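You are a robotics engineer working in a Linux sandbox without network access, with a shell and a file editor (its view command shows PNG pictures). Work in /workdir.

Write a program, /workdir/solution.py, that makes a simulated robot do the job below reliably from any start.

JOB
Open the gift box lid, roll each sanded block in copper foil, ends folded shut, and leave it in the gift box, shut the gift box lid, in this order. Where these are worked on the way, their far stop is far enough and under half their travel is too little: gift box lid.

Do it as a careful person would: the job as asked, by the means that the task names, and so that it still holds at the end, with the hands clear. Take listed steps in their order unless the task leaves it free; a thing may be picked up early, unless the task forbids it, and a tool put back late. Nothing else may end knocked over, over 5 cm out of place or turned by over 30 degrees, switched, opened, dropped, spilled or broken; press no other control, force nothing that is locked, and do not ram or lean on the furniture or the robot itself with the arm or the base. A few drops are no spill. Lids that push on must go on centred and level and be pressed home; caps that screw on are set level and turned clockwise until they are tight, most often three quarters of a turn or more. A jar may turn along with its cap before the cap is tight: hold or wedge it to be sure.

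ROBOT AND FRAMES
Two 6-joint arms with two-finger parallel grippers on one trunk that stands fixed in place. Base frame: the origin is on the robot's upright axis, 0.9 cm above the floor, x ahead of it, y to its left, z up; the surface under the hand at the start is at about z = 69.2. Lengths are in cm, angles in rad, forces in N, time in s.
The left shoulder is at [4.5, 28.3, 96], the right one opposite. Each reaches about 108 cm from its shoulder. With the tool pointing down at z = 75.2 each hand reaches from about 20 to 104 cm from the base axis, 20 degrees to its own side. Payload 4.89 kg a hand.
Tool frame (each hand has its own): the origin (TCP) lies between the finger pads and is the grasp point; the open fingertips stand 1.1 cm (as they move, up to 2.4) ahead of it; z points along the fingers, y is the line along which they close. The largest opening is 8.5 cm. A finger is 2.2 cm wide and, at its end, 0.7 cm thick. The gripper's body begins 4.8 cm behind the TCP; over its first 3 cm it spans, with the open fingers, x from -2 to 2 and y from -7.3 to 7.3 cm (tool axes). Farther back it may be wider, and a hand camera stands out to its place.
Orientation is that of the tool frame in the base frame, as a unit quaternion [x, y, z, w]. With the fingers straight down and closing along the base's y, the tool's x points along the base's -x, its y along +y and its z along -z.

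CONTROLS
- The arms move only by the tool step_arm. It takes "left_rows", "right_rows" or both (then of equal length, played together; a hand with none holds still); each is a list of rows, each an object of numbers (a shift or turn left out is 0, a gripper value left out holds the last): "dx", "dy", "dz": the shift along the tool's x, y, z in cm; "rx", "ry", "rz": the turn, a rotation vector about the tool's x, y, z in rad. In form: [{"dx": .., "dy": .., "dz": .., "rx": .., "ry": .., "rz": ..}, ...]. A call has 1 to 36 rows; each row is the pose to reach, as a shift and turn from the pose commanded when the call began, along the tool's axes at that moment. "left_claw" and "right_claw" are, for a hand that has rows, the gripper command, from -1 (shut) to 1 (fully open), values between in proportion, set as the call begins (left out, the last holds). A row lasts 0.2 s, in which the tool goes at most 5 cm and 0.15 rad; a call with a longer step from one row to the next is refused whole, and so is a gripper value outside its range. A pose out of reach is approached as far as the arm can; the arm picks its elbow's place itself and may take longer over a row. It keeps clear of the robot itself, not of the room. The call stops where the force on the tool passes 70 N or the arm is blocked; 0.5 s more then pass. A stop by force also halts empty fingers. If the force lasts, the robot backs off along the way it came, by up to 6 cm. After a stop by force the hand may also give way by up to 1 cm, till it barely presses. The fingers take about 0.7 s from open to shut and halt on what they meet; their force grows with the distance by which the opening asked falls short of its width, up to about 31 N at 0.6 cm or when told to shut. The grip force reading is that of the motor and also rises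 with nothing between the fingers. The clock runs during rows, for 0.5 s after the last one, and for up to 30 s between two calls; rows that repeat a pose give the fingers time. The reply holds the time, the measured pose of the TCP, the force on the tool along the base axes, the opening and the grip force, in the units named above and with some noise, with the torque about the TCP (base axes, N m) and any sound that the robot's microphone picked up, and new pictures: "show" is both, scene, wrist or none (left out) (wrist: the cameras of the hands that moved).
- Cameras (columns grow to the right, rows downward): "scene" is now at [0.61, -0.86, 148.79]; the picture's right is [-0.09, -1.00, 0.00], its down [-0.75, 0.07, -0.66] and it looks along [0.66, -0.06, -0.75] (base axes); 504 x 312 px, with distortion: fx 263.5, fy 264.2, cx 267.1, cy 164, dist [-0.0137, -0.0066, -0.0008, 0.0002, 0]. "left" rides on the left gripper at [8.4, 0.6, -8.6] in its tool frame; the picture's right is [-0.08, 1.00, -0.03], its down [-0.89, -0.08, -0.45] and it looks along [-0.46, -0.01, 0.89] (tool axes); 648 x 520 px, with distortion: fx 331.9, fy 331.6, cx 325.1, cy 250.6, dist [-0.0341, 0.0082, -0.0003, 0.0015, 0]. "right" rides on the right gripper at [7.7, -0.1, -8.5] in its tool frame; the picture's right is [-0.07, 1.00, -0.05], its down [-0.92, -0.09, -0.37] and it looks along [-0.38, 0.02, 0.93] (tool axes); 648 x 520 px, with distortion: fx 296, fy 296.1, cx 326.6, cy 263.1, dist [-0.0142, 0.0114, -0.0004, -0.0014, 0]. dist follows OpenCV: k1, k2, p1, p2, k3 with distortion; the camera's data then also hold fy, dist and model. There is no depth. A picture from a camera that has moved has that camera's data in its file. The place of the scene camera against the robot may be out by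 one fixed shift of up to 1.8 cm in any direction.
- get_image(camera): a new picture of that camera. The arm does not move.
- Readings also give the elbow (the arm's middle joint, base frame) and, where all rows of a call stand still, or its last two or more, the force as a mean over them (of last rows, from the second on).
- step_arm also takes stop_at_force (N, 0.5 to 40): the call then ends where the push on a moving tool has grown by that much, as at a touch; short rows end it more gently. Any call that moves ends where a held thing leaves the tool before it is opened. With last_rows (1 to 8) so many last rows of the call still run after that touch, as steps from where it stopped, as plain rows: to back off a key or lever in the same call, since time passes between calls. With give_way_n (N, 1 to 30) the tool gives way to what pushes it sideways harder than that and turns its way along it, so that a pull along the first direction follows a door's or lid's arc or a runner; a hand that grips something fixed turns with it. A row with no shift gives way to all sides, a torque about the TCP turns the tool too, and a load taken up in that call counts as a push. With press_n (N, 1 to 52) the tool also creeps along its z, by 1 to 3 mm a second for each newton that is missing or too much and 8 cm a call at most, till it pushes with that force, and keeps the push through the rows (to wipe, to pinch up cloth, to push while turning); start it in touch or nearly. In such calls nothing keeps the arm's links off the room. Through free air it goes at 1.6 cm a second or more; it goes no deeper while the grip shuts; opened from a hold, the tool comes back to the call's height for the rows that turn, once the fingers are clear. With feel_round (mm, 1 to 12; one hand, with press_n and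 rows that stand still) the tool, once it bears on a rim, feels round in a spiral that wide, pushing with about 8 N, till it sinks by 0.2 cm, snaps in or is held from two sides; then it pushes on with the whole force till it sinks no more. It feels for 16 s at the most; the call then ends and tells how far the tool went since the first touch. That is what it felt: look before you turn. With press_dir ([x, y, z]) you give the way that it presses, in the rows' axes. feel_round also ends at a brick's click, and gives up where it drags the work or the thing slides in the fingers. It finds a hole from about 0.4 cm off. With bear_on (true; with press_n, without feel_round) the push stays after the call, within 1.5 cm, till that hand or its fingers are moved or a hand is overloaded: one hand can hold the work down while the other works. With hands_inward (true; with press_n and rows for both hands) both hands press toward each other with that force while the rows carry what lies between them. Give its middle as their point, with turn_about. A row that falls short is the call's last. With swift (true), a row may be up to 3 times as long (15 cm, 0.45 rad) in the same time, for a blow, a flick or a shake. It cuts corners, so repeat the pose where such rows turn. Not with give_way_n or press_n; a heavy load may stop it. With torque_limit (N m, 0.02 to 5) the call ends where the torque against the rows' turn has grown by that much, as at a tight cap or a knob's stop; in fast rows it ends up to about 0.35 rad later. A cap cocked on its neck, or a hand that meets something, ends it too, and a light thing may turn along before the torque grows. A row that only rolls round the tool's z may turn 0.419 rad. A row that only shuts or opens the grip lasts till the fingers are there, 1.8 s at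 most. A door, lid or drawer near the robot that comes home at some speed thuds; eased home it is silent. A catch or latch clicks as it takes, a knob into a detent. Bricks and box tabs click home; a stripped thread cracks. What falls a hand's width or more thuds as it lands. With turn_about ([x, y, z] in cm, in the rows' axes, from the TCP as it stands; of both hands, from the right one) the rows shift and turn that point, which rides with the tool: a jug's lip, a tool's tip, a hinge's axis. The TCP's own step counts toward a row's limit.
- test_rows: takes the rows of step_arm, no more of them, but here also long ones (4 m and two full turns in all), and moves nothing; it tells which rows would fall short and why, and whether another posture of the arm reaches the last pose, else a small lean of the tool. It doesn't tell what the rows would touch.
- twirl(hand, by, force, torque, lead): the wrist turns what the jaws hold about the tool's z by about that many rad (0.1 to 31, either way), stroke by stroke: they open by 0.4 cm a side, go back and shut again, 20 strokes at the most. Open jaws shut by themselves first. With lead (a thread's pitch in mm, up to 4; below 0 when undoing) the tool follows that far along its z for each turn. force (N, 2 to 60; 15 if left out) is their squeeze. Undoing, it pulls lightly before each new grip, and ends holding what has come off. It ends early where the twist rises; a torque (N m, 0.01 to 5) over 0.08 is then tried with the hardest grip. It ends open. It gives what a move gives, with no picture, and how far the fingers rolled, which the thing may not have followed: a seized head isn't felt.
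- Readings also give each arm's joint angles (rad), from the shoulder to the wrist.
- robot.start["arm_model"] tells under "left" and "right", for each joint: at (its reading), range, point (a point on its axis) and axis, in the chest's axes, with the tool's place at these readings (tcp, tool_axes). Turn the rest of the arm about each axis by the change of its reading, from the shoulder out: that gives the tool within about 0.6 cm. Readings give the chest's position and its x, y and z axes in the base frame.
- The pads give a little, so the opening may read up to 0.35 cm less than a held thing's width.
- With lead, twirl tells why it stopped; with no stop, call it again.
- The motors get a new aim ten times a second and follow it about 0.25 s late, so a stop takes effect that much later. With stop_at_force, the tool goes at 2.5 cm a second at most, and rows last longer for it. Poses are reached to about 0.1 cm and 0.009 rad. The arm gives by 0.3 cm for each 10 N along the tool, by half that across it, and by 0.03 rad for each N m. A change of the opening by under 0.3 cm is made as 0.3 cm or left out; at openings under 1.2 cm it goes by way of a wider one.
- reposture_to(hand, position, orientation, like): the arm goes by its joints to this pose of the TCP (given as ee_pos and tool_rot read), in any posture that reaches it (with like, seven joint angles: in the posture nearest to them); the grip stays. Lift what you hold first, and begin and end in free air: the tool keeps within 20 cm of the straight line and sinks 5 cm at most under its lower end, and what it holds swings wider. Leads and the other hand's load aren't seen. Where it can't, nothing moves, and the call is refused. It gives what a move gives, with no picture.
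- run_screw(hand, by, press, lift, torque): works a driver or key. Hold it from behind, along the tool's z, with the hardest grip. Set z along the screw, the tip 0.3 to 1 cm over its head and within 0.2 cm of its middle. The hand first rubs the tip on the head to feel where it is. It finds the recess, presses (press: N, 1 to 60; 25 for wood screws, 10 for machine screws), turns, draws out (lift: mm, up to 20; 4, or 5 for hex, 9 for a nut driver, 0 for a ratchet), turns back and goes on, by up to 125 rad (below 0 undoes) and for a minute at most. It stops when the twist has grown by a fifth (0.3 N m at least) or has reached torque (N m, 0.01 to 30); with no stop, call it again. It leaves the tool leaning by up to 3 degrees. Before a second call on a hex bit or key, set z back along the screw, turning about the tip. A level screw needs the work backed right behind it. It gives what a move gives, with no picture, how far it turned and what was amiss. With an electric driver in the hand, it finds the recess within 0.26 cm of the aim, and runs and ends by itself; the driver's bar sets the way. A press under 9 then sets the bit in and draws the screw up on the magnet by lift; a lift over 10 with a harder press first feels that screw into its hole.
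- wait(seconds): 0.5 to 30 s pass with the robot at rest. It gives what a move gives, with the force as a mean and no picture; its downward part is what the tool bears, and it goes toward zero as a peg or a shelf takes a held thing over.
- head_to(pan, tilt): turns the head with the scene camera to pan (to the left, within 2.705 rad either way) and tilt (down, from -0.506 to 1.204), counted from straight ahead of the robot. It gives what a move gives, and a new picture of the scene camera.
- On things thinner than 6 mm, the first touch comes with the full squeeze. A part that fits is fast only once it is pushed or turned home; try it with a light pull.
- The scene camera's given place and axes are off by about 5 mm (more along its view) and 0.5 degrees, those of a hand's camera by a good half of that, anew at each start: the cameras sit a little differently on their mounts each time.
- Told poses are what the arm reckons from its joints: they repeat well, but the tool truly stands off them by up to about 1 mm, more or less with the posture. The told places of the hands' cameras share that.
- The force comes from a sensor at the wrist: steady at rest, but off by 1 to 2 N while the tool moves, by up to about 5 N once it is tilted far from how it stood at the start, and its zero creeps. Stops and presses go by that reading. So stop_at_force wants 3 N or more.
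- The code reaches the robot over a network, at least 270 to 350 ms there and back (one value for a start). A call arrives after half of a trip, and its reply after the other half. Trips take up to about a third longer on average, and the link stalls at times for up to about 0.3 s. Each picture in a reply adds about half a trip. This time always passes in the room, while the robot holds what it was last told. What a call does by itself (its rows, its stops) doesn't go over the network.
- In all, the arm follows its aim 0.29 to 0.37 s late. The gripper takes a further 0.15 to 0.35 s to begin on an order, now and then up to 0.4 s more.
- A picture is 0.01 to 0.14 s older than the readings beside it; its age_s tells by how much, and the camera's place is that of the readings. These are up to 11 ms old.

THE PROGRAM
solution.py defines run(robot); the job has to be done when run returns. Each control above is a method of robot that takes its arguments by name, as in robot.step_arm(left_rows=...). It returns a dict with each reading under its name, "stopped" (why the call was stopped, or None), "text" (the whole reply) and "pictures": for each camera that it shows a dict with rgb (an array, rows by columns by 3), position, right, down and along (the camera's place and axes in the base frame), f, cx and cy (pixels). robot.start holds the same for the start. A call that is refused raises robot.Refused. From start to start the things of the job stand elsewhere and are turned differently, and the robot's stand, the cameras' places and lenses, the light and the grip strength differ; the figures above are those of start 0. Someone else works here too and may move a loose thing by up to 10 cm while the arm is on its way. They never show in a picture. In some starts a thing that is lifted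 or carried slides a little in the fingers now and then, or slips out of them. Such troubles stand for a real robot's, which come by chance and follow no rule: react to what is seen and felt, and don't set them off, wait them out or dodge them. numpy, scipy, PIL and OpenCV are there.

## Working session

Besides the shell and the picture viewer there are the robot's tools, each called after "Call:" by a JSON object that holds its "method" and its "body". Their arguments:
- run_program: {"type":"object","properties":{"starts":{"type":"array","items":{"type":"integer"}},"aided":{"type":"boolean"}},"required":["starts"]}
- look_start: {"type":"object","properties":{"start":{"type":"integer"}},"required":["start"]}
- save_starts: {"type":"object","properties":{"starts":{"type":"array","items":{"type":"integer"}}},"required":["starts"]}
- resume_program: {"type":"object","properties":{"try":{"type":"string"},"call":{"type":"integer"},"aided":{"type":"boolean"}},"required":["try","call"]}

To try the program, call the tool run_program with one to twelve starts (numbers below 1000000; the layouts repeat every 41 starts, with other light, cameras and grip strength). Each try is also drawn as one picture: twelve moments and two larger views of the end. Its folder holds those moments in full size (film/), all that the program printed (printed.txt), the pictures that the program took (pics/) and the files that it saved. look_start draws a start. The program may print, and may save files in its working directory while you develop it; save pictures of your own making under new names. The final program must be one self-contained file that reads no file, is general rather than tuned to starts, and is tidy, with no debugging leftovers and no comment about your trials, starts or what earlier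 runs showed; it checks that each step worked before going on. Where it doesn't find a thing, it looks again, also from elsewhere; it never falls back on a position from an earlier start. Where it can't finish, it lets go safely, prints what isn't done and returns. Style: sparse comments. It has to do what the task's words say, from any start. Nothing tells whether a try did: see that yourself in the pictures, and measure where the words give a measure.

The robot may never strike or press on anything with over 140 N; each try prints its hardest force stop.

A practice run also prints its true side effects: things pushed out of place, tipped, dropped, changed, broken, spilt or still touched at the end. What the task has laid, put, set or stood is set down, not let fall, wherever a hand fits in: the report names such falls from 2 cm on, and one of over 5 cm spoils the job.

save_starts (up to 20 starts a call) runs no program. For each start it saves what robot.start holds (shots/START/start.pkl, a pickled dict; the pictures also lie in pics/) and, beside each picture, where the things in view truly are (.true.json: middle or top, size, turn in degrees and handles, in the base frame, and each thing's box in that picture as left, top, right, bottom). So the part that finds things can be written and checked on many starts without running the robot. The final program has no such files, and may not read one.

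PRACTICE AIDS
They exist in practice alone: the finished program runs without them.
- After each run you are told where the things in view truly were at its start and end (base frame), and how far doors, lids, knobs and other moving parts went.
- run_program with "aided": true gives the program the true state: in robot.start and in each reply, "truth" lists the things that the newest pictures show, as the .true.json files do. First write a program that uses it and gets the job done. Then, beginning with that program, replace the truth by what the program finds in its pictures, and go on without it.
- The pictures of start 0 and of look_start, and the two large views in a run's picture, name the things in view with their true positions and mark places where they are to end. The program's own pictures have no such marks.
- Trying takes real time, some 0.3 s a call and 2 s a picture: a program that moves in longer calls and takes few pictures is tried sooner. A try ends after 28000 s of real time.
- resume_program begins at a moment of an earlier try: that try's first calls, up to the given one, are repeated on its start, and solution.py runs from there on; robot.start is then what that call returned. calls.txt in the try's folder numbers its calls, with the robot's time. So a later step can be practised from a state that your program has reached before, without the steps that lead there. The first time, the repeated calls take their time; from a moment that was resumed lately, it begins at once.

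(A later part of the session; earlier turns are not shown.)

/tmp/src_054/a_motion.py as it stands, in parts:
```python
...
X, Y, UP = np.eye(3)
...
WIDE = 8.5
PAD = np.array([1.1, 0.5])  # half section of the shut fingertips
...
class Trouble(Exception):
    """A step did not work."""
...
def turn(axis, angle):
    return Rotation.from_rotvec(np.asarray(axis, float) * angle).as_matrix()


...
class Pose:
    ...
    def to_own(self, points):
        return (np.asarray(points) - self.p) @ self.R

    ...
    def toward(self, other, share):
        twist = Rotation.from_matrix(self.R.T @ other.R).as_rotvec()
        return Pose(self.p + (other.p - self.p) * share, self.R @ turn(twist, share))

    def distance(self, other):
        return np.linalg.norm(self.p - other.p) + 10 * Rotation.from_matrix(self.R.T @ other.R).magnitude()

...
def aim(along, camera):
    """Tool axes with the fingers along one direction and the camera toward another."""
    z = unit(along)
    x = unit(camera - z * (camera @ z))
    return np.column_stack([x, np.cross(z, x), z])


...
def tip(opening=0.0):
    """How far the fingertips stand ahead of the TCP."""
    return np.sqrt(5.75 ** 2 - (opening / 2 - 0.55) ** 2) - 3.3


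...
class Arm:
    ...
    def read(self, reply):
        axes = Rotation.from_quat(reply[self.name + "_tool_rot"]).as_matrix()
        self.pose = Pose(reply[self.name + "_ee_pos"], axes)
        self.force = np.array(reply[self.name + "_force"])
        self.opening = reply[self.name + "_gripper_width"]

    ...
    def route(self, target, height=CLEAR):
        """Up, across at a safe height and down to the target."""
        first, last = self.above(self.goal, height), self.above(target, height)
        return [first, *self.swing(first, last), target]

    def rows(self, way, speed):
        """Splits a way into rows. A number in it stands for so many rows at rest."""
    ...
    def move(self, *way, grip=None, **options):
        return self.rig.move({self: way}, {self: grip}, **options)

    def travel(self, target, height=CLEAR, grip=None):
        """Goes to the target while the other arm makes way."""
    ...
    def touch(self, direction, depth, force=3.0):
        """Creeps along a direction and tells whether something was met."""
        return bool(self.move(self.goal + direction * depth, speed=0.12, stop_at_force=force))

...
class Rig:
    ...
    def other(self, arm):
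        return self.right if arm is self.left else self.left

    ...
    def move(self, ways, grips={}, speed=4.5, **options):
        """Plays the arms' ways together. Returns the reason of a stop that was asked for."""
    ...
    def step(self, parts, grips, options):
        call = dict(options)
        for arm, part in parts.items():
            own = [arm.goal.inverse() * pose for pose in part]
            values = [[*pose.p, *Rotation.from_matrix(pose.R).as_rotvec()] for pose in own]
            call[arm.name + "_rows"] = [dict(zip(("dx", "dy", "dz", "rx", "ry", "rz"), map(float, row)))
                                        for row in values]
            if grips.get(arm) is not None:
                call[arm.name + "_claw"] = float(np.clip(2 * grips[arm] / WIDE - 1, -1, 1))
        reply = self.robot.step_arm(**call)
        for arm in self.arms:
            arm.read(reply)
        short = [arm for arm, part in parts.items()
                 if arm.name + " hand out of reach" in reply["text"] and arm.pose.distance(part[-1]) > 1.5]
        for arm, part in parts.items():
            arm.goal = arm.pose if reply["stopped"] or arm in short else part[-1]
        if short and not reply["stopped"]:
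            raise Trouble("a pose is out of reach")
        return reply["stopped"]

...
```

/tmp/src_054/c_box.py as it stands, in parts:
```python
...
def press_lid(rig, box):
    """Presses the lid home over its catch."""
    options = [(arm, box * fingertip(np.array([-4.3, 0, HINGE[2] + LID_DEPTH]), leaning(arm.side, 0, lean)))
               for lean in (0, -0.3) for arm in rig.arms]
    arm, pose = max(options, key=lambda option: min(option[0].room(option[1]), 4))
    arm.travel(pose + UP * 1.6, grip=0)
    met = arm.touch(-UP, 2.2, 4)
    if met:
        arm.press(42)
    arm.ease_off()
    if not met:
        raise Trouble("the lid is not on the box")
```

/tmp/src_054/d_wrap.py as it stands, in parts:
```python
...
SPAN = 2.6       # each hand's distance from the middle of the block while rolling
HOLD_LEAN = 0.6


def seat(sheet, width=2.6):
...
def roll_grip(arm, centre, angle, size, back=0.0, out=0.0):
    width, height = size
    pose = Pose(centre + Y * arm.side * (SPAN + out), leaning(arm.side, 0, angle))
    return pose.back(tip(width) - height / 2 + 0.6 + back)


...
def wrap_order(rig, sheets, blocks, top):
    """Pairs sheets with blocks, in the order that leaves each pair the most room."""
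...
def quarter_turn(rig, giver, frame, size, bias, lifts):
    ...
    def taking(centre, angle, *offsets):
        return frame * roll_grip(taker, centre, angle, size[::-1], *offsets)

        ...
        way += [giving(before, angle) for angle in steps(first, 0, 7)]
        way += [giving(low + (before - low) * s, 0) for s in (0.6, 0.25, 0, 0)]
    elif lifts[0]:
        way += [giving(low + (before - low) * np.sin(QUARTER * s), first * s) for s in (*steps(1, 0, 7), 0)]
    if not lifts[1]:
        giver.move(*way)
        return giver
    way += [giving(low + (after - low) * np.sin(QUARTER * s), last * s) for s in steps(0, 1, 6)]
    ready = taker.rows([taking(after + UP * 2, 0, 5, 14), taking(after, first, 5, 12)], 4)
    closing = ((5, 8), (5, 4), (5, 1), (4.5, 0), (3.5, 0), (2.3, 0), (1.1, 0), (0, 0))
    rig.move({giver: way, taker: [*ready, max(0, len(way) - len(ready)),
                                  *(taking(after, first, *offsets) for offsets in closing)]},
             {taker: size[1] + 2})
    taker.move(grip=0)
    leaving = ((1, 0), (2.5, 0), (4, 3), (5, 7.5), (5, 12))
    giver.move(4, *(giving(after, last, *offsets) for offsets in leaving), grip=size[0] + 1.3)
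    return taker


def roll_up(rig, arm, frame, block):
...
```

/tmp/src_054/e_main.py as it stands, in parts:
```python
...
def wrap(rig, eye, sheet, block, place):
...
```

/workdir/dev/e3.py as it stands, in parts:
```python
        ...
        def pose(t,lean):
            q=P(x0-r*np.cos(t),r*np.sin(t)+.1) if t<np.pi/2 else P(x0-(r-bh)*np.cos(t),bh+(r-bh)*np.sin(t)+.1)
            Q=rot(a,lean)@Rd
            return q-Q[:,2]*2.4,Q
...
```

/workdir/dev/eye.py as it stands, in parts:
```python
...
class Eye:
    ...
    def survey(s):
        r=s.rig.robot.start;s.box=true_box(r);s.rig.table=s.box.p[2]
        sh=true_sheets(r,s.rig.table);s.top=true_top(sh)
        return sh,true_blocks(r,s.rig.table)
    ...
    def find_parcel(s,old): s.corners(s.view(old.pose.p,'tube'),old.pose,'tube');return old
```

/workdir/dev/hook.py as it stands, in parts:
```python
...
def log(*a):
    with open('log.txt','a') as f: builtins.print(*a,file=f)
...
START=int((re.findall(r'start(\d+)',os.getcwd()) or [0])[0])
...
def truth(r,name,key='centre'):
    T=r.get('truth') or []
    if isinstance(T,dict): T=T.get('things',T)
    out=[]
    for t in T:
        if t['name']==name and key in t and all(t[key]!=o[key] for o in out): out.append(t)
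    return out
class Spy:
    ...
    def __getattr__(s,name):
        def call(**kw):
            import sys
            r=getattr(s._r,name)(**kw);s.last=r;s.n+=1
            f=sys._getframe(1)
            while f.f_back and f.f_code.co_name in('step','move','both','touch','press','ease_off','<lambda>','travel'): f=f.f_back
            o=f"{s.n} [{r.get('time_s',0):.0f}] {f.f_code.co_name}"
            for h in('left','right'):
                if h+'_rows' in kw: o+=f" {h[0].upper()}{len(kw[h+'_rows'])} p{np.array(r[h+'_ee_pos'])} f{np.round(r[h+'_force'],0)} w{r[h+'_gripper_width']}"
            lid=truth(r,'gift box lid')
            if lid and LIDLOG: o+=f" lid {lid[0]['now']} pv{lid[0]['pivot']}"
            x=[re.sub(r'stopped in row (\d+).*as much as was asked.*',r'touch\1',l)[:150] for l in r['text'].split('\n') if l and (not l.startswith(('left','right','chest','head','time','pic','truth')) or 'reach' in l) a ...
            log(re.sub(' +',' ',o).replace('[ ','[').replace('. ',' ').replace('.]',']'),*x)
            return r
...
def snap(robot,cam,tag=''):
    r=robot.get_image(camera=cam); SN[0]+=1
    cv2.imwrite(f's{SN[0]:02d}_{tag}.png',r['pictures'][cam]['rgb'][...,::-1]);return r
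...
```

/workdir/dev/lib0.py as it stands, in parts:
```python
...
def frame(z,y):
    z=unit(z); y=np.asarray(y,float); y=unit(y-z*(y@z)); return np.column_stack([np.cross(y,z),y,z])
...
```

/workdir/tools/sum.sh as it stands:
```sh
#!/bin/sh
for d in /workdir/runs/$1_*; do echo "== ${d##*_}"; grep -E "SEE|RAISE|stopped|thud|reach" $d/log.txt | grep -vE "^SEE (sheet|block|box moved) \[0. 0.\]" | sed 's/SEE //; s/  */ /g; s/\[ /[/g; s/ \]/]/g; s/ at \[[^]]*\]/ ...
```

View /tmp/m.png

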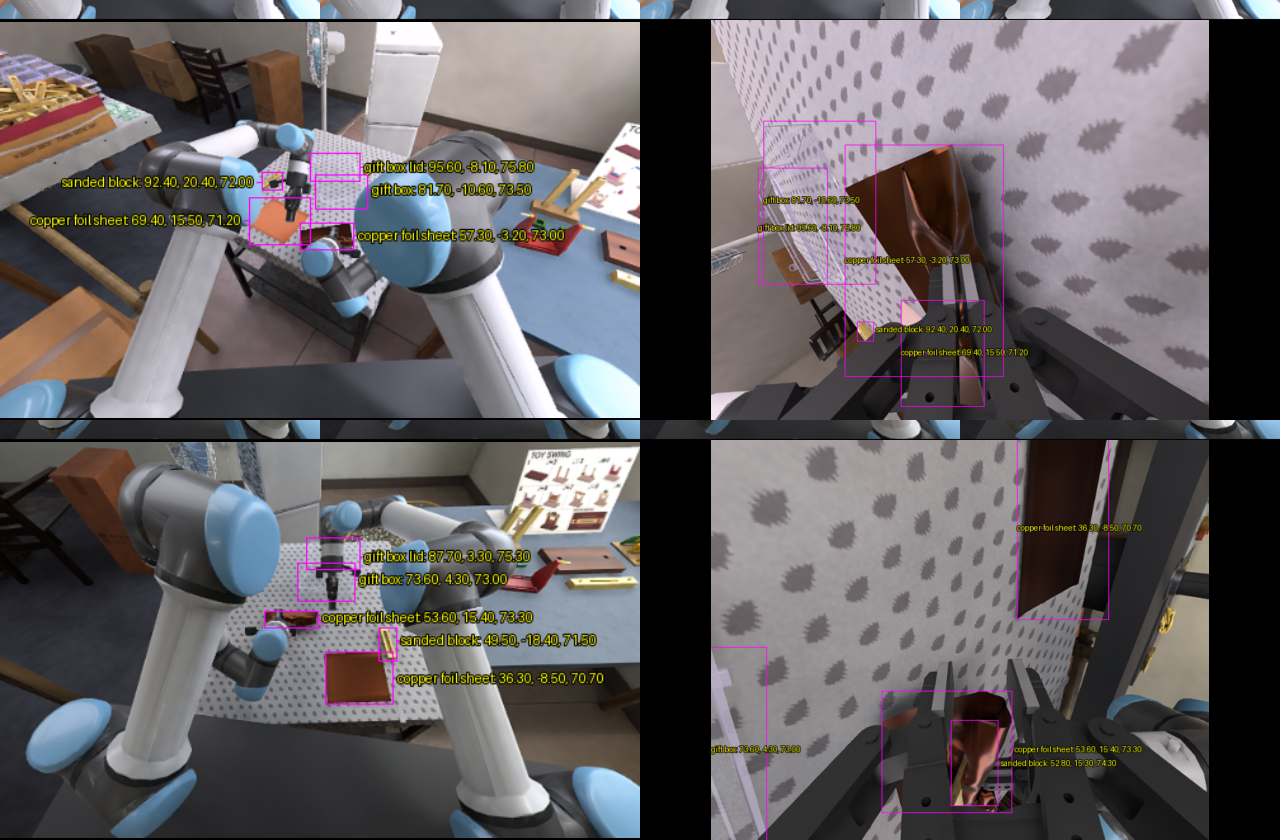

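```bash
cd /workdir && grep -h -o "the commanded pose now l[^']*" runs/04*/log.txt | sort | uniq -c | sort -rn | head -2; python3 - <<'E'
p='/workdir/src/a_motion.py';s=open(p).read()
s=s.replace('''        for arm, part in parts.items():
            arm.goal = arm.pose if reply["stopped"] or arm in short else part[-1]
''','''        for arm, part in parts.items():
            # Rows are relative, so the reckoned goal is drawn to the reading after each long free move.
            free = arm.goal.distance(part[-1]) > 5 and np.linalg.norm(arm.force) < 7
            arm.goal = part[-1].toward(arm.pose, 1 if reply["stopped"] or arm in short else 0.7 * free)
''')
open(p,'w').write(s)
p='/workdir/src/c_box.py';s=open(p).read()
a=s.index("    arm.travel(pose + UP * 1.6, grip=0)")
s=s[:a]+'''    arm.travel(pose + UP * 1.6, grip=0)
    met = arm.touch(-UP, 4, 36)
    arm.move(pose + UP * 6)
    if not met:
        raise Trouble("the lid is not on the box")


'''
open(p,'w').write(s)
p='/workdir/src/d_wrap.py';s=open(p).read()
s=s.replace("height / 2 + 0.6 + back","height / 2 + SHORT + back").replace("{taker: size[1] + 2}","{taker: size[1] + GAPE}").replace("HOLD_LEAN = 0.6\n","HOLD_LEAN = 0.6\nSHORT, GAPE, WIPE = 0.6, 2.0, False\n")
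s=s.replace('''    ready = taker.rows([taking(after + UP * 2, 0, 5, 14), taking(after, first, 5, 12)], 4)
''','''    ready = taker.rows([taking(after + UP * 2, 0, 5, 14), taking(after, first, 5, 12)], 4)
    if WIPE and not lifts[0]:
        def fork(back, out=0.0, gap=0.25):
            point = size[1] / 2 + gap + PAD[0], giver.side * (0.6 - out), size[0] / 2 + back + tip(WIDE)
            return frame * Pose(after, turn(Y, first)) * Pose(point, aim(-UP, -X))

        rig.move({giver: way, taker: [*taker.route(fork(5, 16), 0), fork(5, 8), fork(5, 3), fork(5), fork(2)]}, {taker: WIDE})
        taker.move(fork(-2.2), fork(-1, 0, 0.6), fork(6, 0, 0.6), speed=0.9)
        way = [giver.goal]
        ready = taker.rows(taker.route(taking(after, first, 6, 8), 0), 4)
''')
open(p,'w').write(s)
E
cat >> dev/hook.py <<'E'
_step=Rig.step
def _st(s,parts,grips,options):
    r=_step(s,parts,grips,options)
    if DEVLOG: log('   dev',*[f"{a.name[0]}{a.pose.p-p[-1].p}{np.round(Rotation.from_matrix(a.pose.R@p[-1].R.T).as_rotvec()*1000)}" for a,p in parts.items()],'w',s.left.opening,s.right.opening)
    return r
Rig.step=_st;DEVLOG=False
E
cat > dev/t_roll.py <<'E'
LIDLOG=False;DEVLOG=True
V=START//41
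SHORT,GAPE,WIPE=[(.6,2,False),(.2,3,False),(.2,3,True)][V%3]
_q=quarter_turn;_mv=Rig.move
def quarter_turn(rig,giver,frame,size,bias,lifts):
    def mv(ways,grips={},**k):
        r=_mv(rig,ways,grips,**k)
        a=rig.other(giver) if list(ways)!=[giver] else giver
        p=snap(rig.robot,a.name,'q');b=[(np.round(frame.to_own(b['centre']),1),b['size']) for b in truth(p,'sanded block') if np.linalg.norm(b['centre']-frame.p)<9]
        log('Q',b,'w',giver.opening,rig.other(giver).opening,'f',np.round(giver.force),np.round(rig.other(giver).force));return r
    rig.move=lambda ways,grips={},speed=4.5,**k:mv(ways,grips,speed=speed,**k)
    try: return _q(rig,giver,frame,size,bias,lifts)
    finally: del rig.move
def run(robot):
    robot=Spy(robot);rig=Rig(robot);eye=Eye(rig)
    jobs=wrap_order(rig,*eye.survey(),eye.top)
    try: eye.find_parcel(wrap(rig,eye,*jobs[0]))
    except Trouble as e: log('TROUBLE',e)
E
tools/build.sh dev/hook.py dev/eye.py dev/t_roll.py
```

```text
     91 the commanded pose now lies on the row
```

Call:
{"method": "run_program", "body": {"starts": [0,8,17,27,41,49,58,68,82,90,99,109], "aided": true}}

```text
start 0: the program ran to its end; ended at 160 s after 77 calls; force stops 0; side effects: roll foil is still touched; picture: runs/055_start0/film.png
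truly, at the start (base frame, cm): gift box lid middle [76.0, 5.0, 74.6], turned to -0.0 degrees (shut 0.0, open 175.0); gift box top [76.0, 4.9, 69.5], turned -114.0 degrees; copper foil sheet middle [56.7, 9.2, 69.3], its own corners [[49.6, 19.8, 69.5], [47.0, 1.0, 69.5], [63.8, -1.3, 69.5], [66.4, 17.5, 69.5]], 100% lying open; copper foil sheet middle [53.7, -13.6, 69.3], its own corners [[46.6, -3.0, 69.5], [44.0, -21.8, 69.5], [60.8, -24.1, 69.5], [63.4, -5.3, 69.5]], 100% lying open; sanded block middle [73.4, 21.9, 70.2], turned -164.0 degrees; sanded block middle [78.4, -16.5, 70.2], turned -68.0 degrees; gift box middle [75.9, 5.0, 71.6], turned -114.0 degrees
truly, at the end (base frame, cm): gift box lid middle [76.1, 5.5, 74.6], turned to -0.0 degrees (shut 0.0, open 175.0); gift box top [76.2, 5.5, 69.5], turned -115.0 degrees; copper foil sheet middle [57.2, 9.0, 71.3], its own corners [[59.4, 14.7, 70.3], [57.0, 0.9, 72.9], [60.0, -1.5, 70.7], [64.8, 16.9, 70.4]], 53% lying open; copper foil sheet middle [53.7, -13.6, 69.3], its own corners [[46.6, -3.0, 69.5], [44.0, -21.8, 69.5], [60.8, -24.1, 69.5], [63.4, -5.3, 69.5]], 100% lying open; sanded block middle [57.4, 8.9, 70.2], turned 69.0 degrees; sanded block middle [78.4, -16.5, 70.2], turned -68.0 degrees; gift box middle [76.0, 5.5, 71.6], turned -115.0 degrees
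truly, parts that move: gift box lid turns from 0 (shut) to 175 (open) degrees: -0 at the start, -0 to -0 on the way, -0 at the end

start 8: the program ran to its end; ended at 99 s after 37 calls; force stops 0; side effects: roll foil is still touched; picture: runs/055_start8/film.png
truly, at the start (base frame, cm): gift box lid middle [82.4, 12.2, 75.7], turned to -0.0 degrees (shut 0.0, open 175.0); gift box top [82.3, 12.2, 70.6], turned 123.0 degrees; copper foil sheet middle [54.7, 21.8, 70.4], its own corners [[45.8, 30.9, 70.6], [46.7, 12.0, 70.6], [63.7, 12.8, 70.6], [62.8, 31.7, 70.6]], 100% lying open; copper foil sheet middle [55.9, -1.1, 70.4], its own corners [[47.0, 8.0, 70.6], [47.9, -11.0, 70.6], [64.8, -10.2, 70.6], [63.9, 8.8, 70.6]], 100% lying open; sanded block middle [70.7, 32.0, 71.2], turned 98.0 degrees; sanded block middle [81.5, -13.3, 71.2], turned 70.0 degrees
truly, at the end (base frame, cm): gift box lid middle [82.4, 12.2, 75.7], turned to -0.0 degrees (shut 0.0, open 175.0); gift box top [82.3, 12.2, 70.6], turned 123.0 degrees; copper foil sheet middle [54.7, 21.8, 70.4], its own corners [[45.8, 30.9, 70.6], [46.7, 12.0, 70.6], [63.7, 12.8, 70.6], [62.8, 31.7, 70.6]], 100% lying open; copper foil sheet middle [55.0, -1.4, 72.9], its own corners [[53.1, 6.3, 72.6], [55.4, -6.1, 74.1], [59.1, -3.6, 76.7], [58.5, 6.6, 71.6]], 34% lying open; sanded block middle [70.7, 32.0, 71.2], turned 98.0 degrees; sanded block middle [54.5, -0.4, 72.1], turned -64.0 degrees; gift box middle [82.5, 12.3, 72.7], turned 123.0 degrees
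truly, parts that move: gift box lid turns from 0 (shut) to 175 (open) degrees: -0 at the start, -0 to -0 on the way, -0 at the end

start 17: the program ran to its end; ended at 159 s after 64 calls; force stops 0; side effects: none; picture: runs/055_start17/film.png
truly, at the start (base frame, cm): gift box lid middle [84.2, 4.0, 75.4], turned to -0.0 degrees (shut 0.0, open 175.0); gift box top [84.1, 4.1, 70.3], turned 40.0 degrees; copper foil sheet middle [62.4, 15.0, 70.1], its own corners [[54.9, 25.2, 70.3], [53.0, 6.3, 70.3], [69.9, 4.7, 70.3], [71.7, 23.6, 70.3]], 100% lying open; copper foil sheet middle [60.2, -7.9, 70.1], its own corners [[52.7, 2.3, 70.3], [50.9, -16.6, 70.3], [67.8, -18.2, 70.3], [69.6, 0.7, 70.3]], 100% lying open; sanded block middle [80.1, 32.6, 71.0], turned 141.0 degrees; sanded block middle [76.5, -12.0, 71.0], turned 161.0 degrees
truly, at the end (base frame, cm): gift box lid middle [84.2, 4.0, 75.4], turned to -0.0 degrees (shut 0.0, open 175.0); gift box top [84.1, 4.1, 70.3], turned 40.0 degrees; copper foil sheet middle [54.8, 15.7, 71.4], its own corners [[55.7, 24.6, 72.9], [54.5, 6.7, 72.2], [54.6, 6.2, 70.1], [55.1, 25.0, 70.1]], 25% lying open; copper foil sheet middle [60.2, -7.9, 70.1], its own corners [[52.7, 2.3, 70.3], [50.9, -16.6, 70.3], [67.8, -18.2, 70.3], [69.6, 0.7, 70.3]], 100% lying open; sanded block middle [55.1, 15.6, 71.2], turned 86.0 degrees; sanded block middle [76.5, -12.0, 71.0], turned 161.0 degrees; gift box middle [84.2, 4.0, 72.4], turned 40.0 degrees
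truly, parts that move: gift box lid turns from 0 (shut) to 175 (open) degrees: -0 at the start, -0 to -0 on the way, -0 at the end

start 27: the program ran to its end; ended at 130 s after 54 calls; force stops 0; side effects: none; picture: runs/055_start27/film.png
truly, at the start (base frame, cm): gift box lid middle [79.0, 11.5, 76.1], turned to -0.0 degrees (shut 0.0, open 175.0); gift box top [79.0, 11.4, 71.0], turned 179.0 degrees; copper foil sheet middle [54.6, 19.0, 70.7], its own corners [[45.3, 27.8, 71.0], [46.9, 8.9, 71.0], [63.8, 10.2, 71.0], [62.3, 29.2, 71.0]], 100% lying open; copper foil sheet middle [56.4, -3.9, 70.7], its own corners [[47.2, 4.9, 71.0], [48.7, -14.0, 71.0], [65.6, -12.7, 71.0], [64.1, 6.2, 71.0]], 100% lying open; sanded block middle [58.7, 37.1, 71.6], turned 11.0 degrees; sanded block middle [57.5, -19.9, 71.6], turned 160.0 degrees; gift box middle [79.0, 11.6, 73.0], turned 179.0 degrees
truly, at the end (base frame, cm): gift box lid middle [79.0, 11.5, 76.1], turned to -0.0 degrees (shut 0.0, open 175.0); gift box top [79.0, 11.4, 71.0], turned 179.0 degrees; copper foil sheet middle [54.6, 19.0, 70.7], its own corners [[45.3, 27.8, 71.0], [46.9, 8.9, 71.0], [63.8, 10.2, 71.0], [62.3, 29.2, 71.0]], 100% lying open; copper foil sheet middle [54.0, -4.1, 71.9], its own corners [[53.2, 4.0, 73.5], [55.2, -11.1, 73.0], [55.7, -12.8, 70.7], [51.4, 5.3, 70.8]], 26% lying open; sanded block middle [58.7, 37.1, 71.6], turned 11.0 degrees; sanded block middle [54.1, -3.5, 71.8], turned -82.0 degrees; gift box middle [79.0, 11.6, 73.0], turned 179.0 degrees
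truly, parts that move: gift box lid turns from 0 (shut) to 175 (open) degrees: -0 at the start, -0 to -0 on the way, -0 at the end

start 41: the program ran to its end; ended at 134 s after 72 calls; force stops 0; side effects: none; picture: runs/055_start41/film.png
truly, at the start (base frame, cm): gift box lid middle [76.0, 5.0, 74.6], turned to -0.0 degrees (shut 0.0, open 175.0); gift box top [76.0, 5.0, 69.5], turned -114.0 degrees; copper foil sheet middle [56.7, 9.3, 69.3], its own corners [[49.5, 19.8, 69.5], [47.0, 1.0, 69.5], [63.8, -1.3, 69.5], [66.4, 17.5, 69.5]], 100% lying open; copper foil sheet middle [53.7, -13.5, 69.3], its own corners [[46.6, -3.0, 69.5], [44.0, -21.8, 69.5], [60.8, -24.1, 69.5], [63.4, -5.3, 69.5]], 100% lying open; sanded block middle [73.4, 21.9, 70.2], turned -164.0 degrees; sanded block middle [78.4, -16.5, 70.2], turned -68.0 degrees
truly, at the end (base frame, cm): gift box lid middle [75.9, 4.9, 74.6], turned to -0.0 degrees (shut 0.0, open 175.0); gift box top [76.0, 4.8, 69.5], turned -114.0 degrees; copper foil sheet middle [56.7, 9.3, 69.3], its own corners [[49.5, 19.8, 69.5], [47.0, 1.0, 69.5], [63.8, -1.3, 69.5], [66.4, 17.5, 69.5]], 100% lying open; copper foil sheet middle [53.7, -13.5, 69.3], its own corners [[46.6, -3.0, 69.5], [44.0, -21.8, 69.5], [60.8, -24.1, 69.5], [63.4, -5.3, 69.5]], 100% lying open; sanded block middle [73.4, 21.9, 70.2], turned -164.0 degrees; sanded block middle [78.4, -16.5, 70.2], turned -68.0 degrees; gift box middle [75.8, 4.9, 71.6], turned -114.0 degrees
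truly, parts that move: gift box lid turns from 0 (shut) to 175 (open) degrees: -0 at the start, -0 to -0 on the way, -0 at the end

start 49: the program ran to its end; ended at 135 s after 54 calls; force stops 0; side effects: none; picture: runs/055_start49/film.png
truly, at the start (base frame, cm): gift box lid middle [82.4, 12.2, 75.7], turned to -0.0 degrees (shut 0.0, open 175.0); gift box top [82.3, 12.2, 70.6], turned 123.0 degrees; copper foil sheet middle [54.7, 21.8, 70.4], its own corners [[45.8, 30.9, 70.6], [46.7, 12.0, 70.6], [63.7, 12.8, 70.6], [62.8, 31.7, 70.6]], 100% lying open; copper foil sheet middle [55.9, -1.1, 70.4], its own corners [[47.0, 8.0, 70.6], [47.9, -11.0, 70.6], [64.8, -10.2, 70.6], [63.9, 8.8, 70.6]], 100% lying open; sanded block middle [70.7, 32.0, 71.2], turned 98.0 degrees; sanded block middle [81.5, -13.3, 71.2], turned 70.0 degrees
truly, at the end (base frame, cm): gift box lid middle [82.4, 12.2, 75.7], turned to -0.0 degrees (shut 0.0, open 175.0); copper foil sheet middle [54.7, 21.8, 70.4], its own corners [[45.8, 30.9, 70.6], [46.7, 12.0, 70.6], [63.7, 12.8, 70.6], [62.8, 31.7, 70.6]], 100% lying open; copper foil sheet middle [53.1, -1.3, 71.4], its own corners [[53.0, 7.7, 72.8], [53.7, -10.3, 72.6], [54.9, -10.7, 70.3], [53.9, 8.2, 70.3]], 24% lying open; sanded block middle [70.7, 32.0, 71.2], turned 98.0 degrees; gift box middle [82.5, 12.3, 72.7], turned 123.0 degrees
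truly, parts that move: gift box lid turns from 0 (shut) to 175 (open) degrees: -0 at the start, -0 to -0 on the way, -0 at the end

start 58: the program ran to its end; ended at 89 s after 38 calls; force stops 0; side effects: roll foil is still touched; picture: runs/055_start58/film.png
truly, at the start (base frame, cm): gift box lid middle [84.2, 4.0, 75.4], turned to -0.0 degrees (shut 0.0, open 175.0); gift box top [84.1, 4.1, 70.3], turned 40.0 degrees; copper foil sheet middle [62.4, 15.0, 70.1], its own corners [[54.9, 25.2, 70.3], [53.0, 6.3, 70.3], [69.9, 4.7, 70.3], [71.7, 23.6, 70.3]], 100% lying open; copper foil sheet middle [60.2, -7.9, 70.1], its own corners [[52.7, 2.3, 70.3], [50.9, -16.6, 70.3], [67.8, -18.2, 70.3], [69.6, 0.7, 70.3]], 100% lying open; sanded block middle [80.1, 32.6, 71.0], turned 141.0 degrees; sanded block middle [76.5, -12.0, 71.0], turned 161.0 degrees
truly, at the end (base frame, cm): gift box lid middle [84.2, 4.0, 75.4], turned to -0.0 degrees (shut 0.0, open 175.0); gift box top [84.1, 4.1, 70.3], turned 40.0 degrees; copper foil sheet middle [58.9, 14.7, 72.8], its own corners [[58.6, 20.4, 70.6], [59.6, 9.2, 75.5], [58.2, 3.0, 71.3], [65.9, 19.7, 71.5]], 39% lying open; copper foil sheet middle [60.2, -7.9, 70.1], its own corners [[52.7, 2.3, 70.3], [50.9, -16.6, 70.3], [67.8, -18.2, 70.3], [69.6, 0.7, 70.3]], 100% lying open; sanded block middle [60.1, 11.5, 71.3], turned 86.0 degrees; sanded block middle [76.5, -12.0, 71.0], turned 161.0 degrees; gift box middle [84.2, 4.0, 72.4], turned 40.0 degrees
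truly, parts that move: gift box lid turns from 0 (shut) to 175 (open) degrees: -0 at the start, -0 to -0 on the way, -0 at the end

start 68: the program ran to its end; ended at 129 s after 57 calls; force stops 0; side effects: none; picture: runs/055_start68/film.png
truly, at the start (base frame, cm): gift box lid middle [79.0, 11.5, 76.1], turned to -0.0 degrees (shut 0.0, open 175.0); gift box top [79.0, 11.4, 71.0], turned 179.0 degrees; copper foil sheet middle [54.6, 19.0, 70.7], its own corners [[45.3, 27.8, 71.0], [46.9, 8.9, 71.0], [63.8, 10.2, 71.0], [62.3, 29.2, 71.0]], 100% lying open; copper foil sheet middle [56.4, -3.9, 70.7], its own corners [[47.2, 4.9, 71.0], [48.7, -14.0, 71.0], [65.6, -12.7, 71.0], [64.1, 6.2, 71.0]], 100% lying open; sanded block middle [58.7, 37.1, 71.6], turned 11.0 degrees; sanded block middle [57.5, -19.9, 71.6], turned 160.0 degrees; gift box middle [79.0, 11.6, 73.0], turned 179.0 degrees
truly, at the end (base frame, cm): gift box lid middle [79.0, 11.5, 76.1], turned to -0.0 degrees (shut 0.0, open 175.0); gift box top [79.0, 11.4, 71.0], turned 179.0 degrees; copper foil sheet middle [54.6, 19.0, 70.7], its own corners [[45.3, 27.8, 71.0], [46.9, 8.9, 71.0], [63.8, 10.2, 71.0], [62.3, 29.2, 71.0]], 100% lying open; copper foil sheet middle [53.6, -3.6, 71.9], its own corners [[51.8, 4.7, 72.6], [54.7, -13.0, 72.5], [56.0, -11.3, 71.2], [51.2, 6.6, 71.1]], 25% lying open; sanded block middle [58.7, 37.1, 71.6], turned 11.0 degrees; gift box middle [79.0, 11.6, 73.0], turned 179.0 degrees
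truly, parts that move: gift box lid turns from 0 (shut) to 175 (open) degrees: -0 at the start, -0 to -0 on the way, -0 at the end

start 82: the program ran to its end; ended at 125 s after 72 calls; force stops 0; side effects: none; picture: runs/055_start82/film.png
truly, at the start (base frame, cm): gift box lid middle [76.0, 5.0, 74.6], turned to -0.0 degrees (shut 0.0, open 175.0); gift box top [76.0, 4.9, 69.5], turned -114.0 degrees; copper foil sheet middle [56.7, 9.2, 69.3], its own corners [[49.6, 19.8, 69.5], [47.0, 1.0, 69.5], [63.8, -1.3, 69.5], [66.4, 17.5, 69.5]], 100% lying open; copper foil sheet middle [53.7, -13.6, 69.3], its own corners [[46.6, -3.0, 69.5], [44.0, -21.8, 69.5], [60.8, -24.1, 69.5], [63.4, -5.3, 69.5]], 100% lying open; sanded block middle [73.4, 21.9, 70.2], turned -164.0 degrees; sanded block middle [78.4, -16.5, 70.2], turned -68.0 degrees; gift box middle [75.9, 5.0, 71.6], turned -114.0 degrees
truly, at the end (base frame, cm): gift box lid middle [75.9, 4.9, 74.6], turned to -0.0 degrees (shut 0.0, open 175.0); gift box top [76.0, 4.9, 69.5], turned -114.0 degrees; copper foil sheet middle [56.7, 9.2, 69.3], its own corners [[49.6, 19.8, 69.5], [47.0, 1.0, 69.5], [63.8, -1.3, 69.5], [66.4, 17.5, 69.5]], 100% lying open; copper foil sheet middle [53.7, -13.6, 69.3], its own corners [[46.6, -3.0, 69.5], [44.0, -21.8, 69.5], [60.8, -24.1, 69.5], [63.4, -5.3, 69.5]], 100% lying open; sanded block middle [73.4, 21.9, 70.2], turned -164.0 degrees; sanded block middle [78.4, -16.5, 70.2], turned -68.0 degrees; gift box middle [75.8, 4.9, 71.6], turned -114.0 degrees
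truly, parts that move: gift box lid turns from 0 (shut) to 175 (open) degrees: -0 at the start, -0 to -0 on the way, -0 at the end

start 90: the program ran to its end; ended at 143 s after 58 calls; force stops 0; side effects: none; picture: runs/055_start90/film.png
truly, at the start (base frame, cm): gift box lid middle [82.4, 12.2, 75.7], turned to -0.0 degrees (shut 0.0, open 175.0); gift box top [82.3, 12.2, 70.6], turned 123.0 degrees; copper foil sheet middle [54.7, 21.9, 70.4], its own corners [[45.8, 30.9, 70.6], [46.7, 12.0, 70.6], [63.7, 12.8, 70.6], [62.8, 31.7, 70.6]], 100% lying open; copper foil sheet middle [55.9, -1.1, 70.4], its own corners [[47.0, 8.0, 70.6], [47.9, -11.0, 70.6], [64.8, -10.2, 70.6], [63.9, 8.8, 70.6]], 100% lying open; sanded block middle [70.7, 32.0, 71.2], turned 98.0 degrees; sanded block middle [81.5, -13.3, 71.2], turned 70.0 degrees
truly, at the end (base frame, cm): gift box lid middle [82.4, 12.2, 75.7], turned to -0.0 degrees (shut 0.0, open 175.0); gift box top [82.3, 12.2, 70.6], turned 123.0 degrees; copper foil sheet middle [54.7, 21.9, 70.4], its own corners [[45.8, 30.9, 70.6], [46.7, 12.0, 70.6], [63.7, 12.8, 70.6], [62.8, 31.7, 70.6]], 100% lying open; copper foil sheet middle [53.3, -1.4, 71.7], its own corners [[54.4, 7.3, 72.7], [54.7, -9.5, 72.3], [53.5, -11.1, 70.3], [53.5, 7.8, 70.3]], 22% lying open; sanded block middle [70.7, 32.0, 71.2], turned 98.0 degrees; sanded block middle [53.6, -1.2, 71.5], turned -87.0 degrees; gift box middle [82.5, 12.3, 72.7], turned 123.0 degrees
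truly, parts that move: gift box lid turns from 0 (shut) to 175 (open) degrees: -0 at the start, -0 to -0 on the way, -0 at the end

start 99: the program ran to its end; ended at 143 s after 59 calls; force stops 0; side effects: none; picture: runs/055_start99/film.png
truly, at the start (base frame, cm): gift box lid middle [84.2, 4.0, 75.4], turned to -0.0 degrees (shut 0.0, open 175.0); gift box top [84.1, 4.1, 70.3], turned 40.0 degrees; copper foil sheet middle [62.4, 15.0, 70.1], its own corners [[54.9, 25.2, 70.3], [53.0, 6.3, 70.3], [69.9, 4.7, 70.3], [71.7, 23.6, 70.3]], 100% lying open; copper foil sheet middle [60.2, -7.9, 70.1], its own corners [[52.7, 2.3, 70.3], [50.9, -16.6, 70.3], [67.8, -18.2, 70.3], [69.6, 0.7, 70.3]], 100% lying open; sanded block middle [80.1, 32.6, 71.0], turned 141.0 degrees; sanded block middle [76.5, -12.0, 71.0], turned 161.0 degrees
truly, at the end (base frame, cm): gift box lid middle [84.2, 4.0, 75.4], turned to -0.0 degrees (shut 0.0, open 175.0); gift box top [84.1, 4.1, 70.3], turned 40.0 degrees; copper foil sheet middle [55.6, 15.5, 71.2], its own corners [[57.2, 22.6, 70.6], [55.1, 7.0, 72.8], [55.1, 5.6, 70.1], [56.9, 24.4, 70.1]], 23% lying open; copper foil sheet middle [60.2, -7.9, 70.1], its own corners [[52.7, 2.3, 70.3], [50.9, -16.6, 70.3], [67.8, -18.2, 70.3], [69.6, 0.7, 70.3]], 100% lying open; sanded block middle [55.9, 14.6, 71.2], turned 85.0 degrees; sanded block middle [76.5, -12.0, 71.0], turned 161.0 degrees; gift box middle [84.2, 4.0, 72.4], turned 40.0 degrees
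truly, parts that move: gift box lid turns from 0 (shut) to 175 (open) degrees: -0 at the start, -0 to -0 on the way, -0 at the end

start 109: the program ran to its end; ended at 139 s after 58 calls; force stops 0; side effects: none; picture: runs/055_start109/film.png
truly, at the start (base frame, cm): gift box lid middle [79.0, 11.5, 76.1], turned to -0.0 degrees (shut 0.0, open 175.0); gift box top [79.0, 11.4, 71.0], turned 179.0 degrees; copper foil sheet middle [54.6, 19.0, 70.7], its own corners [[45.3, 27.8, 71.0], [46.9, 8.9, 71.0], [63.8, 10.2, 71.0], [62.3, 29.2, 71.0]], 100% lying open; copper foil sheet middle [56.4, -3.9, 70.7], its own corners [[47.2, 4.9, 71.0], [48.7, -14.0, 71.0], [65.6, -12.7, 71.0], [64.1, 6.2, 71.0]], 100% lying open; sanded block middle [58.7, 37.1, 71.6], turned 11.0 degrees; sanded block middle [57.5, -19.9, 71.6], turned 160.0 degrees
truly, at the end (base frame, cm): gift box lid middle [79.0, 11.5, 76.1], turned to -0.0 degrees (shut 0.0, open 175.0); gift box top [79.0, 11.4, 71.0], turned 179.0 degrees; copper foil sheet middle [54.6, 19.0, 70.7], its own corners [[45.3, 27.8, 71.0], [46.9, 8.9, 71.0], [63.8, 10.2, 71.0], [62.3, 29.2, 71.0]], 100% lying open; copper foil sheet middle [53.5, -4.2, 71.8], its own corners [[52.9, 4.7, 72.8], [54.8, -13.0, 72.7], [55.7, -13.3, 70.8], [52.5, 5.4, 70.7]], 25% lying open; sanded block middle [58.7, 37.1, 71.6], turned 11.0 degrees; gift box middle [79.0, 11.6, 73.0], turned 179.0 degrees
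truly, parts that move: gift box lid turns from 0 (shut) to 175 (open) degrees: -0 at the start, -0 to -0 on the way, -0 at the end
```

```bash
cd /workdir; tools/sum.sh 055 | sed 's/flap[^;]*;//'; for s in 0 8 17 27 41 49 58 68 82 90 99 109; do echo "$s $(grep -E 'pick_up [LR]1 |straddle [LR]1 |_q [LR]1 |mv [LR]1 p[^LR]*$' runs/055_start$s/log.txt | sed 's/.* f\[/[/; s/ w/ /' | tr '\n' ' ')"; done
```

```text
== start0
block [-0.06 0.24] -0.004 ;RAISE the block slipped while it was rolled;
== start109
block [-0.1 0.14] 0.01 ;tube [-0.2 8.7 2.2] [0.3 -9.1 2.1] [1.2 -9.5 0.2] [-0.6 9.4 0.1] [([0.1, -0.1, 1.2])];
== start17
sheet [0.96 0.17] 0.021 ;block [-0.17 -0.25] 0.007 ;sheet [-0. 0.02] 0.003 ;block [-0.16 0.04] -0.013 ;tube [-0.1 9. 2.8] [-0.1 -9. 2.1] [0.1 -9.5 -0.] [-0.8 9.3 -0.] [([-0.1, -0.1, 1.1])];
== start27
block [-0.11 0.04] -0.007 ;tube [0. 8.1 2.8] [0.9 -7.1 2.3] [1.2 -8.9 0.] [-1.7 9.5 0.1] [([0.3, 0.5, 1.1])];
== start41
RAISE a block does not lie right on its sheet;
== start49
block [-0.1 0.05] 0.005 ;tube [0.1 8.9 2.5] [-0. -9.1 2.3] [1.1 -9.6 -0.] [1. 9.3 -0.] [([-0. , -0. , 1.1])];
== start58
block [-0.09 0.06] 0.007 ;RAISE the block slipped while it was rolled;
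== start68
block [-0.01 0.03] -0.007 ;28 [72] _st L1 stopped in row 1 (left hand): the held thing left the tool; the commanded pose is now the measured one;tube [-1.4 8.9 1.9] [0.1 -9. 1.8] [1.5 -7.4 0.5] [-1.9 10.8 0.4] [([0.1, 0.9, 1.3])];
== start8
block [-0. 0.04] 0.005 ;RAISE the block slipped while it was rolled;
== start82
RAISE a block does not lie right on its sheet;
== start90
block [0.09 -0.06] 0.005 ;tube [1.3 8.5 2.4] [0.8 -8.3 2.] [-0.5 -9.8 0.] [0.4 9.1 0.] [([0.1, 0.1, 1.2])];
== start99
block [0.01 -0.03] 0.007 ;tube [0.6 7.2 0.6] [-0. -8.6 2.8] [0.1 -10. 0.1] [0.1 8.9 0.1] [([0.1, -0.9, 1.2])];
0 
8 
17 
27 
41 
49 
58 
68 
82 
90 
99 
109 
```

```bash
cd /workdir && sed -i "s/'<lambda>','travel')/'<lambda>','travel','_st','mv')/" dev/hook.py; head -24 runs/055_start41/log.txt | grep -v snap | sed 's/  */ /g' | cut -c1-150; for s in 0 8 58 68; do echo == $s; grep "^Q" runs/055_start$s/log.txt | sed 's/array//; s/  */ /g; s/\. / /g; s/, \[[0-9., ]*\])/)/' | cut -c1-120; done
python3 - <<'E'
import cv2,glob,numpy as np
rows=[]
for s in(0,8,58,49,90):
    F=sorted(glob.glob(f'/workdir/runs/055_start{s}/s*_q.png'))[:7]
    o=[cv2.resize((255*(cv2.imread(f)[130:520,150:500]/255.)**.6).astype('uint8'),(250,278),interpolation=cv2.INTER_AREA) for f in F]
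    rows.append(np.hstack(o+[o[0]*0]*(7-len(o))))
cv2.imwrite('/tmp/m.png',np.vstack(rows))
E
```

```text
1 [2] _st L8 p[56.68 9.18 87.25] f[0 0 -0] w8.53
 dev l[ 0. -0.07 0.02][ 2. 2. -0.] w 8.53 8.53
SEE sheet [0. 0.] 0.0 
3 [6] _st L8 p[73.41 21.88 87.19] f[-0 -0 -0] w8.53
 dev l[ 0.01 -0.02 -0.04][ 0. 2. -0.] w 8.53 8.53
SEE block [0. 0.] 0.0 
5 [9] _st L6 p[73.35 21.94 75.41] f[0 0 -0] w5.25
 dev l[-0.05 0.04 -0.03][-1. -4. 2.] w 5.25 8.53
6 [11] _st L7 p[73.45 21.92 72.45] f[0 0 0] w5.25 touch7
 dev l[0.05 0.02 0.51][-1. -6. 2.] w 5.25 8.53
7 [13] _st L3 p[73.45 21.91 72.46] f[0 0 -0] w5.25
 dev l[ 0. -0.01 0.01][2. 0. 0.] w 5.25 8.53
8 [14] _st L2 p[73.46 21.93 78.44] f[-0 -0 -0] w5.25
 dev l[ 0.01 0.01 -0.01][1. 6. 0.] w 5.25 8.53
9 [17] _st L9 p[56.66 9.2 87.24] f[-0 0 -0] w8.53
 dev l[-0.02 -0.05 0.01][ 0. 2. -2.] w 8.53 8.53
SEE sheet [0. 0.] 0.0 
11 [21] _st L8 p[73.43 21.92 87.27] f[0 0 -0] w8.53
 dev l[0.03 0.02 0.04][-4. 6. -2.] w 8.53 8.53
SEE block [0. 0.] 0.0 
== 0
Q [(([ 1.5, -0.1, 3.6]))] w 2.44 3.8 f [ 0 -2 -1.] [-1 0 0.]
Q [(([ 1.5, -0.2, 3.3]))] w 2.64 1.8 f [-3 -2 -1.] [-9 2 4.]
Q [(([ 1.8, -0.3, 3.5]))] w 3.76 1.84 f [ 1 -2 -1.] [-0 1 0.]
Q [(([ 1.3, -0.3, 2.4]))] w 0.8 4.44 f [1 0 0.] [-1 -0 -0.]
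Q [(([ 1.6, -0.3, 2.5]))] w 0.68 1.8 f [ 9 -2 1.] [-8 1 -1.]
Q [(([ 3.3, -0.5, 1 ]))] w 3.12 0.16 f [2 0 0.] [-1 -0 -1.]
== 8
Q [(([1.5, 0.1, 3.6]))] w 2.52 3.81 f [-2 -2 -1.] [ 2 -2 0.]
Q [(([1.4, 0.6, 3.3]))] w 2.65 1.73 f [-15 -2 -0.] [-15 -3 1.]
Q [(([1.7, 0.7, 3.3]))] w 3.84 1.84 f [-1 -1 -0.] [ 2 -2 -0.]
Q [(([1.1, 0.6, 2.8]))] w 1.84 4.56 f [-1 1 -3.] [-0 -1 2.]
Q [(([1.6, 0.8, 2.1]))] w 0.85 0.27 f [ 5 3 -9.] [-6 -3 8.]
Q [(([1.1, 0.7, 1.8]))] w 3.13 0.2 f [-0 0 -3.] [-0 -1 2.]
== 58
Q [(([ 1.2, -0.4, 3 ]))] w 2.77 4.79 f [1 1 0.] [ 3 -1 -0.]
Q [(([ 0.7, -0.8, 2.9]))] w 2.77 1.75 f [-11 4 0.] [-21 0 0.]
Q [(([ 1.7, -0.9, 2.9]))] w 3.76 1.88 f [1 1 1.] [ 3 0 -1.]
Q [(([ 1.1, -0.8, 2.2]))] w 1.72 5.48 f [ 0 0 -0.] [-2 0 1.]
Q [(([ 1.8, -1.1, 2.1]))] w 1.75 0.26 f [15 -4 -7.] [-16 5 7.]
Q [(([ 4.8, -3.7, 1.3]))] w 3.07 0.17 f [-0 0 0.] [-1 1 0.]
== 68
Q [(([0.9, 0.1, 3 ]))] w 2.64 4.72 f [-1 0 1.] [1 2 1.]
Q [(([1.3, 0.7, 3.1]))] w 2.67 1.72 f [-4 -1 2.] [-8 3 1.]
Q [(([1.4, 0.7, 3.1]))] w 2.67 1.72 f [-3 -2 2.] [-8 3 1.]
Q [(([1.8, 0.6, 3.2]))] w 3.8 1.82 f [-1 0 2.] [1 2 1.]
Q [(([1.1, 0.7, 2.8]))] w 1.85 5.51 f [-2 -1 -1.] [ 1 -0 -0.]
Q [(([1.3, 0.7, 2.9]))] w 1.85 2.71 f [ 4 -1 2.] [-5 -1 -1.]
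Q [(([1.5, 0.8, 3.1]))] w 3.0 2.64 f [-1 -1 -0.] [ 0 -0 -1.]
Q [(([1 , 0.8, 2.3]))] w 2.64 4.69 f [-0 -0 2.] [-0 2 3.]
Q [(([1.1, 0.8, 2.4]))] w 2.64 1.85 f [2 0 4.] [-2 2 1.]
Q [(([1.2, 0.7, 2.4]))] w 3.83 1.85 f [-0 0 2.] [2 2 0.]
Q [(([1.2, 0.8, 2.4]))] w 1.85 5.51 f [-2 -1 -1.] [ 1 0 -0.]
Q [(([1.3, 0.8, 2.4]))] w 1.85 2.64 f [-2 -0 -1.] [ 0 0 -0.]
Q [(([1.3, 0.8, 2.4]))] w 3.04 2.64 f [-2 -1 -1.] [ 1 0 -0.]
Q [(([-0 , 0.9, 1.3]))] w 2.64 3.04 f [1 1 3.] [-1 -1 -1.]
```

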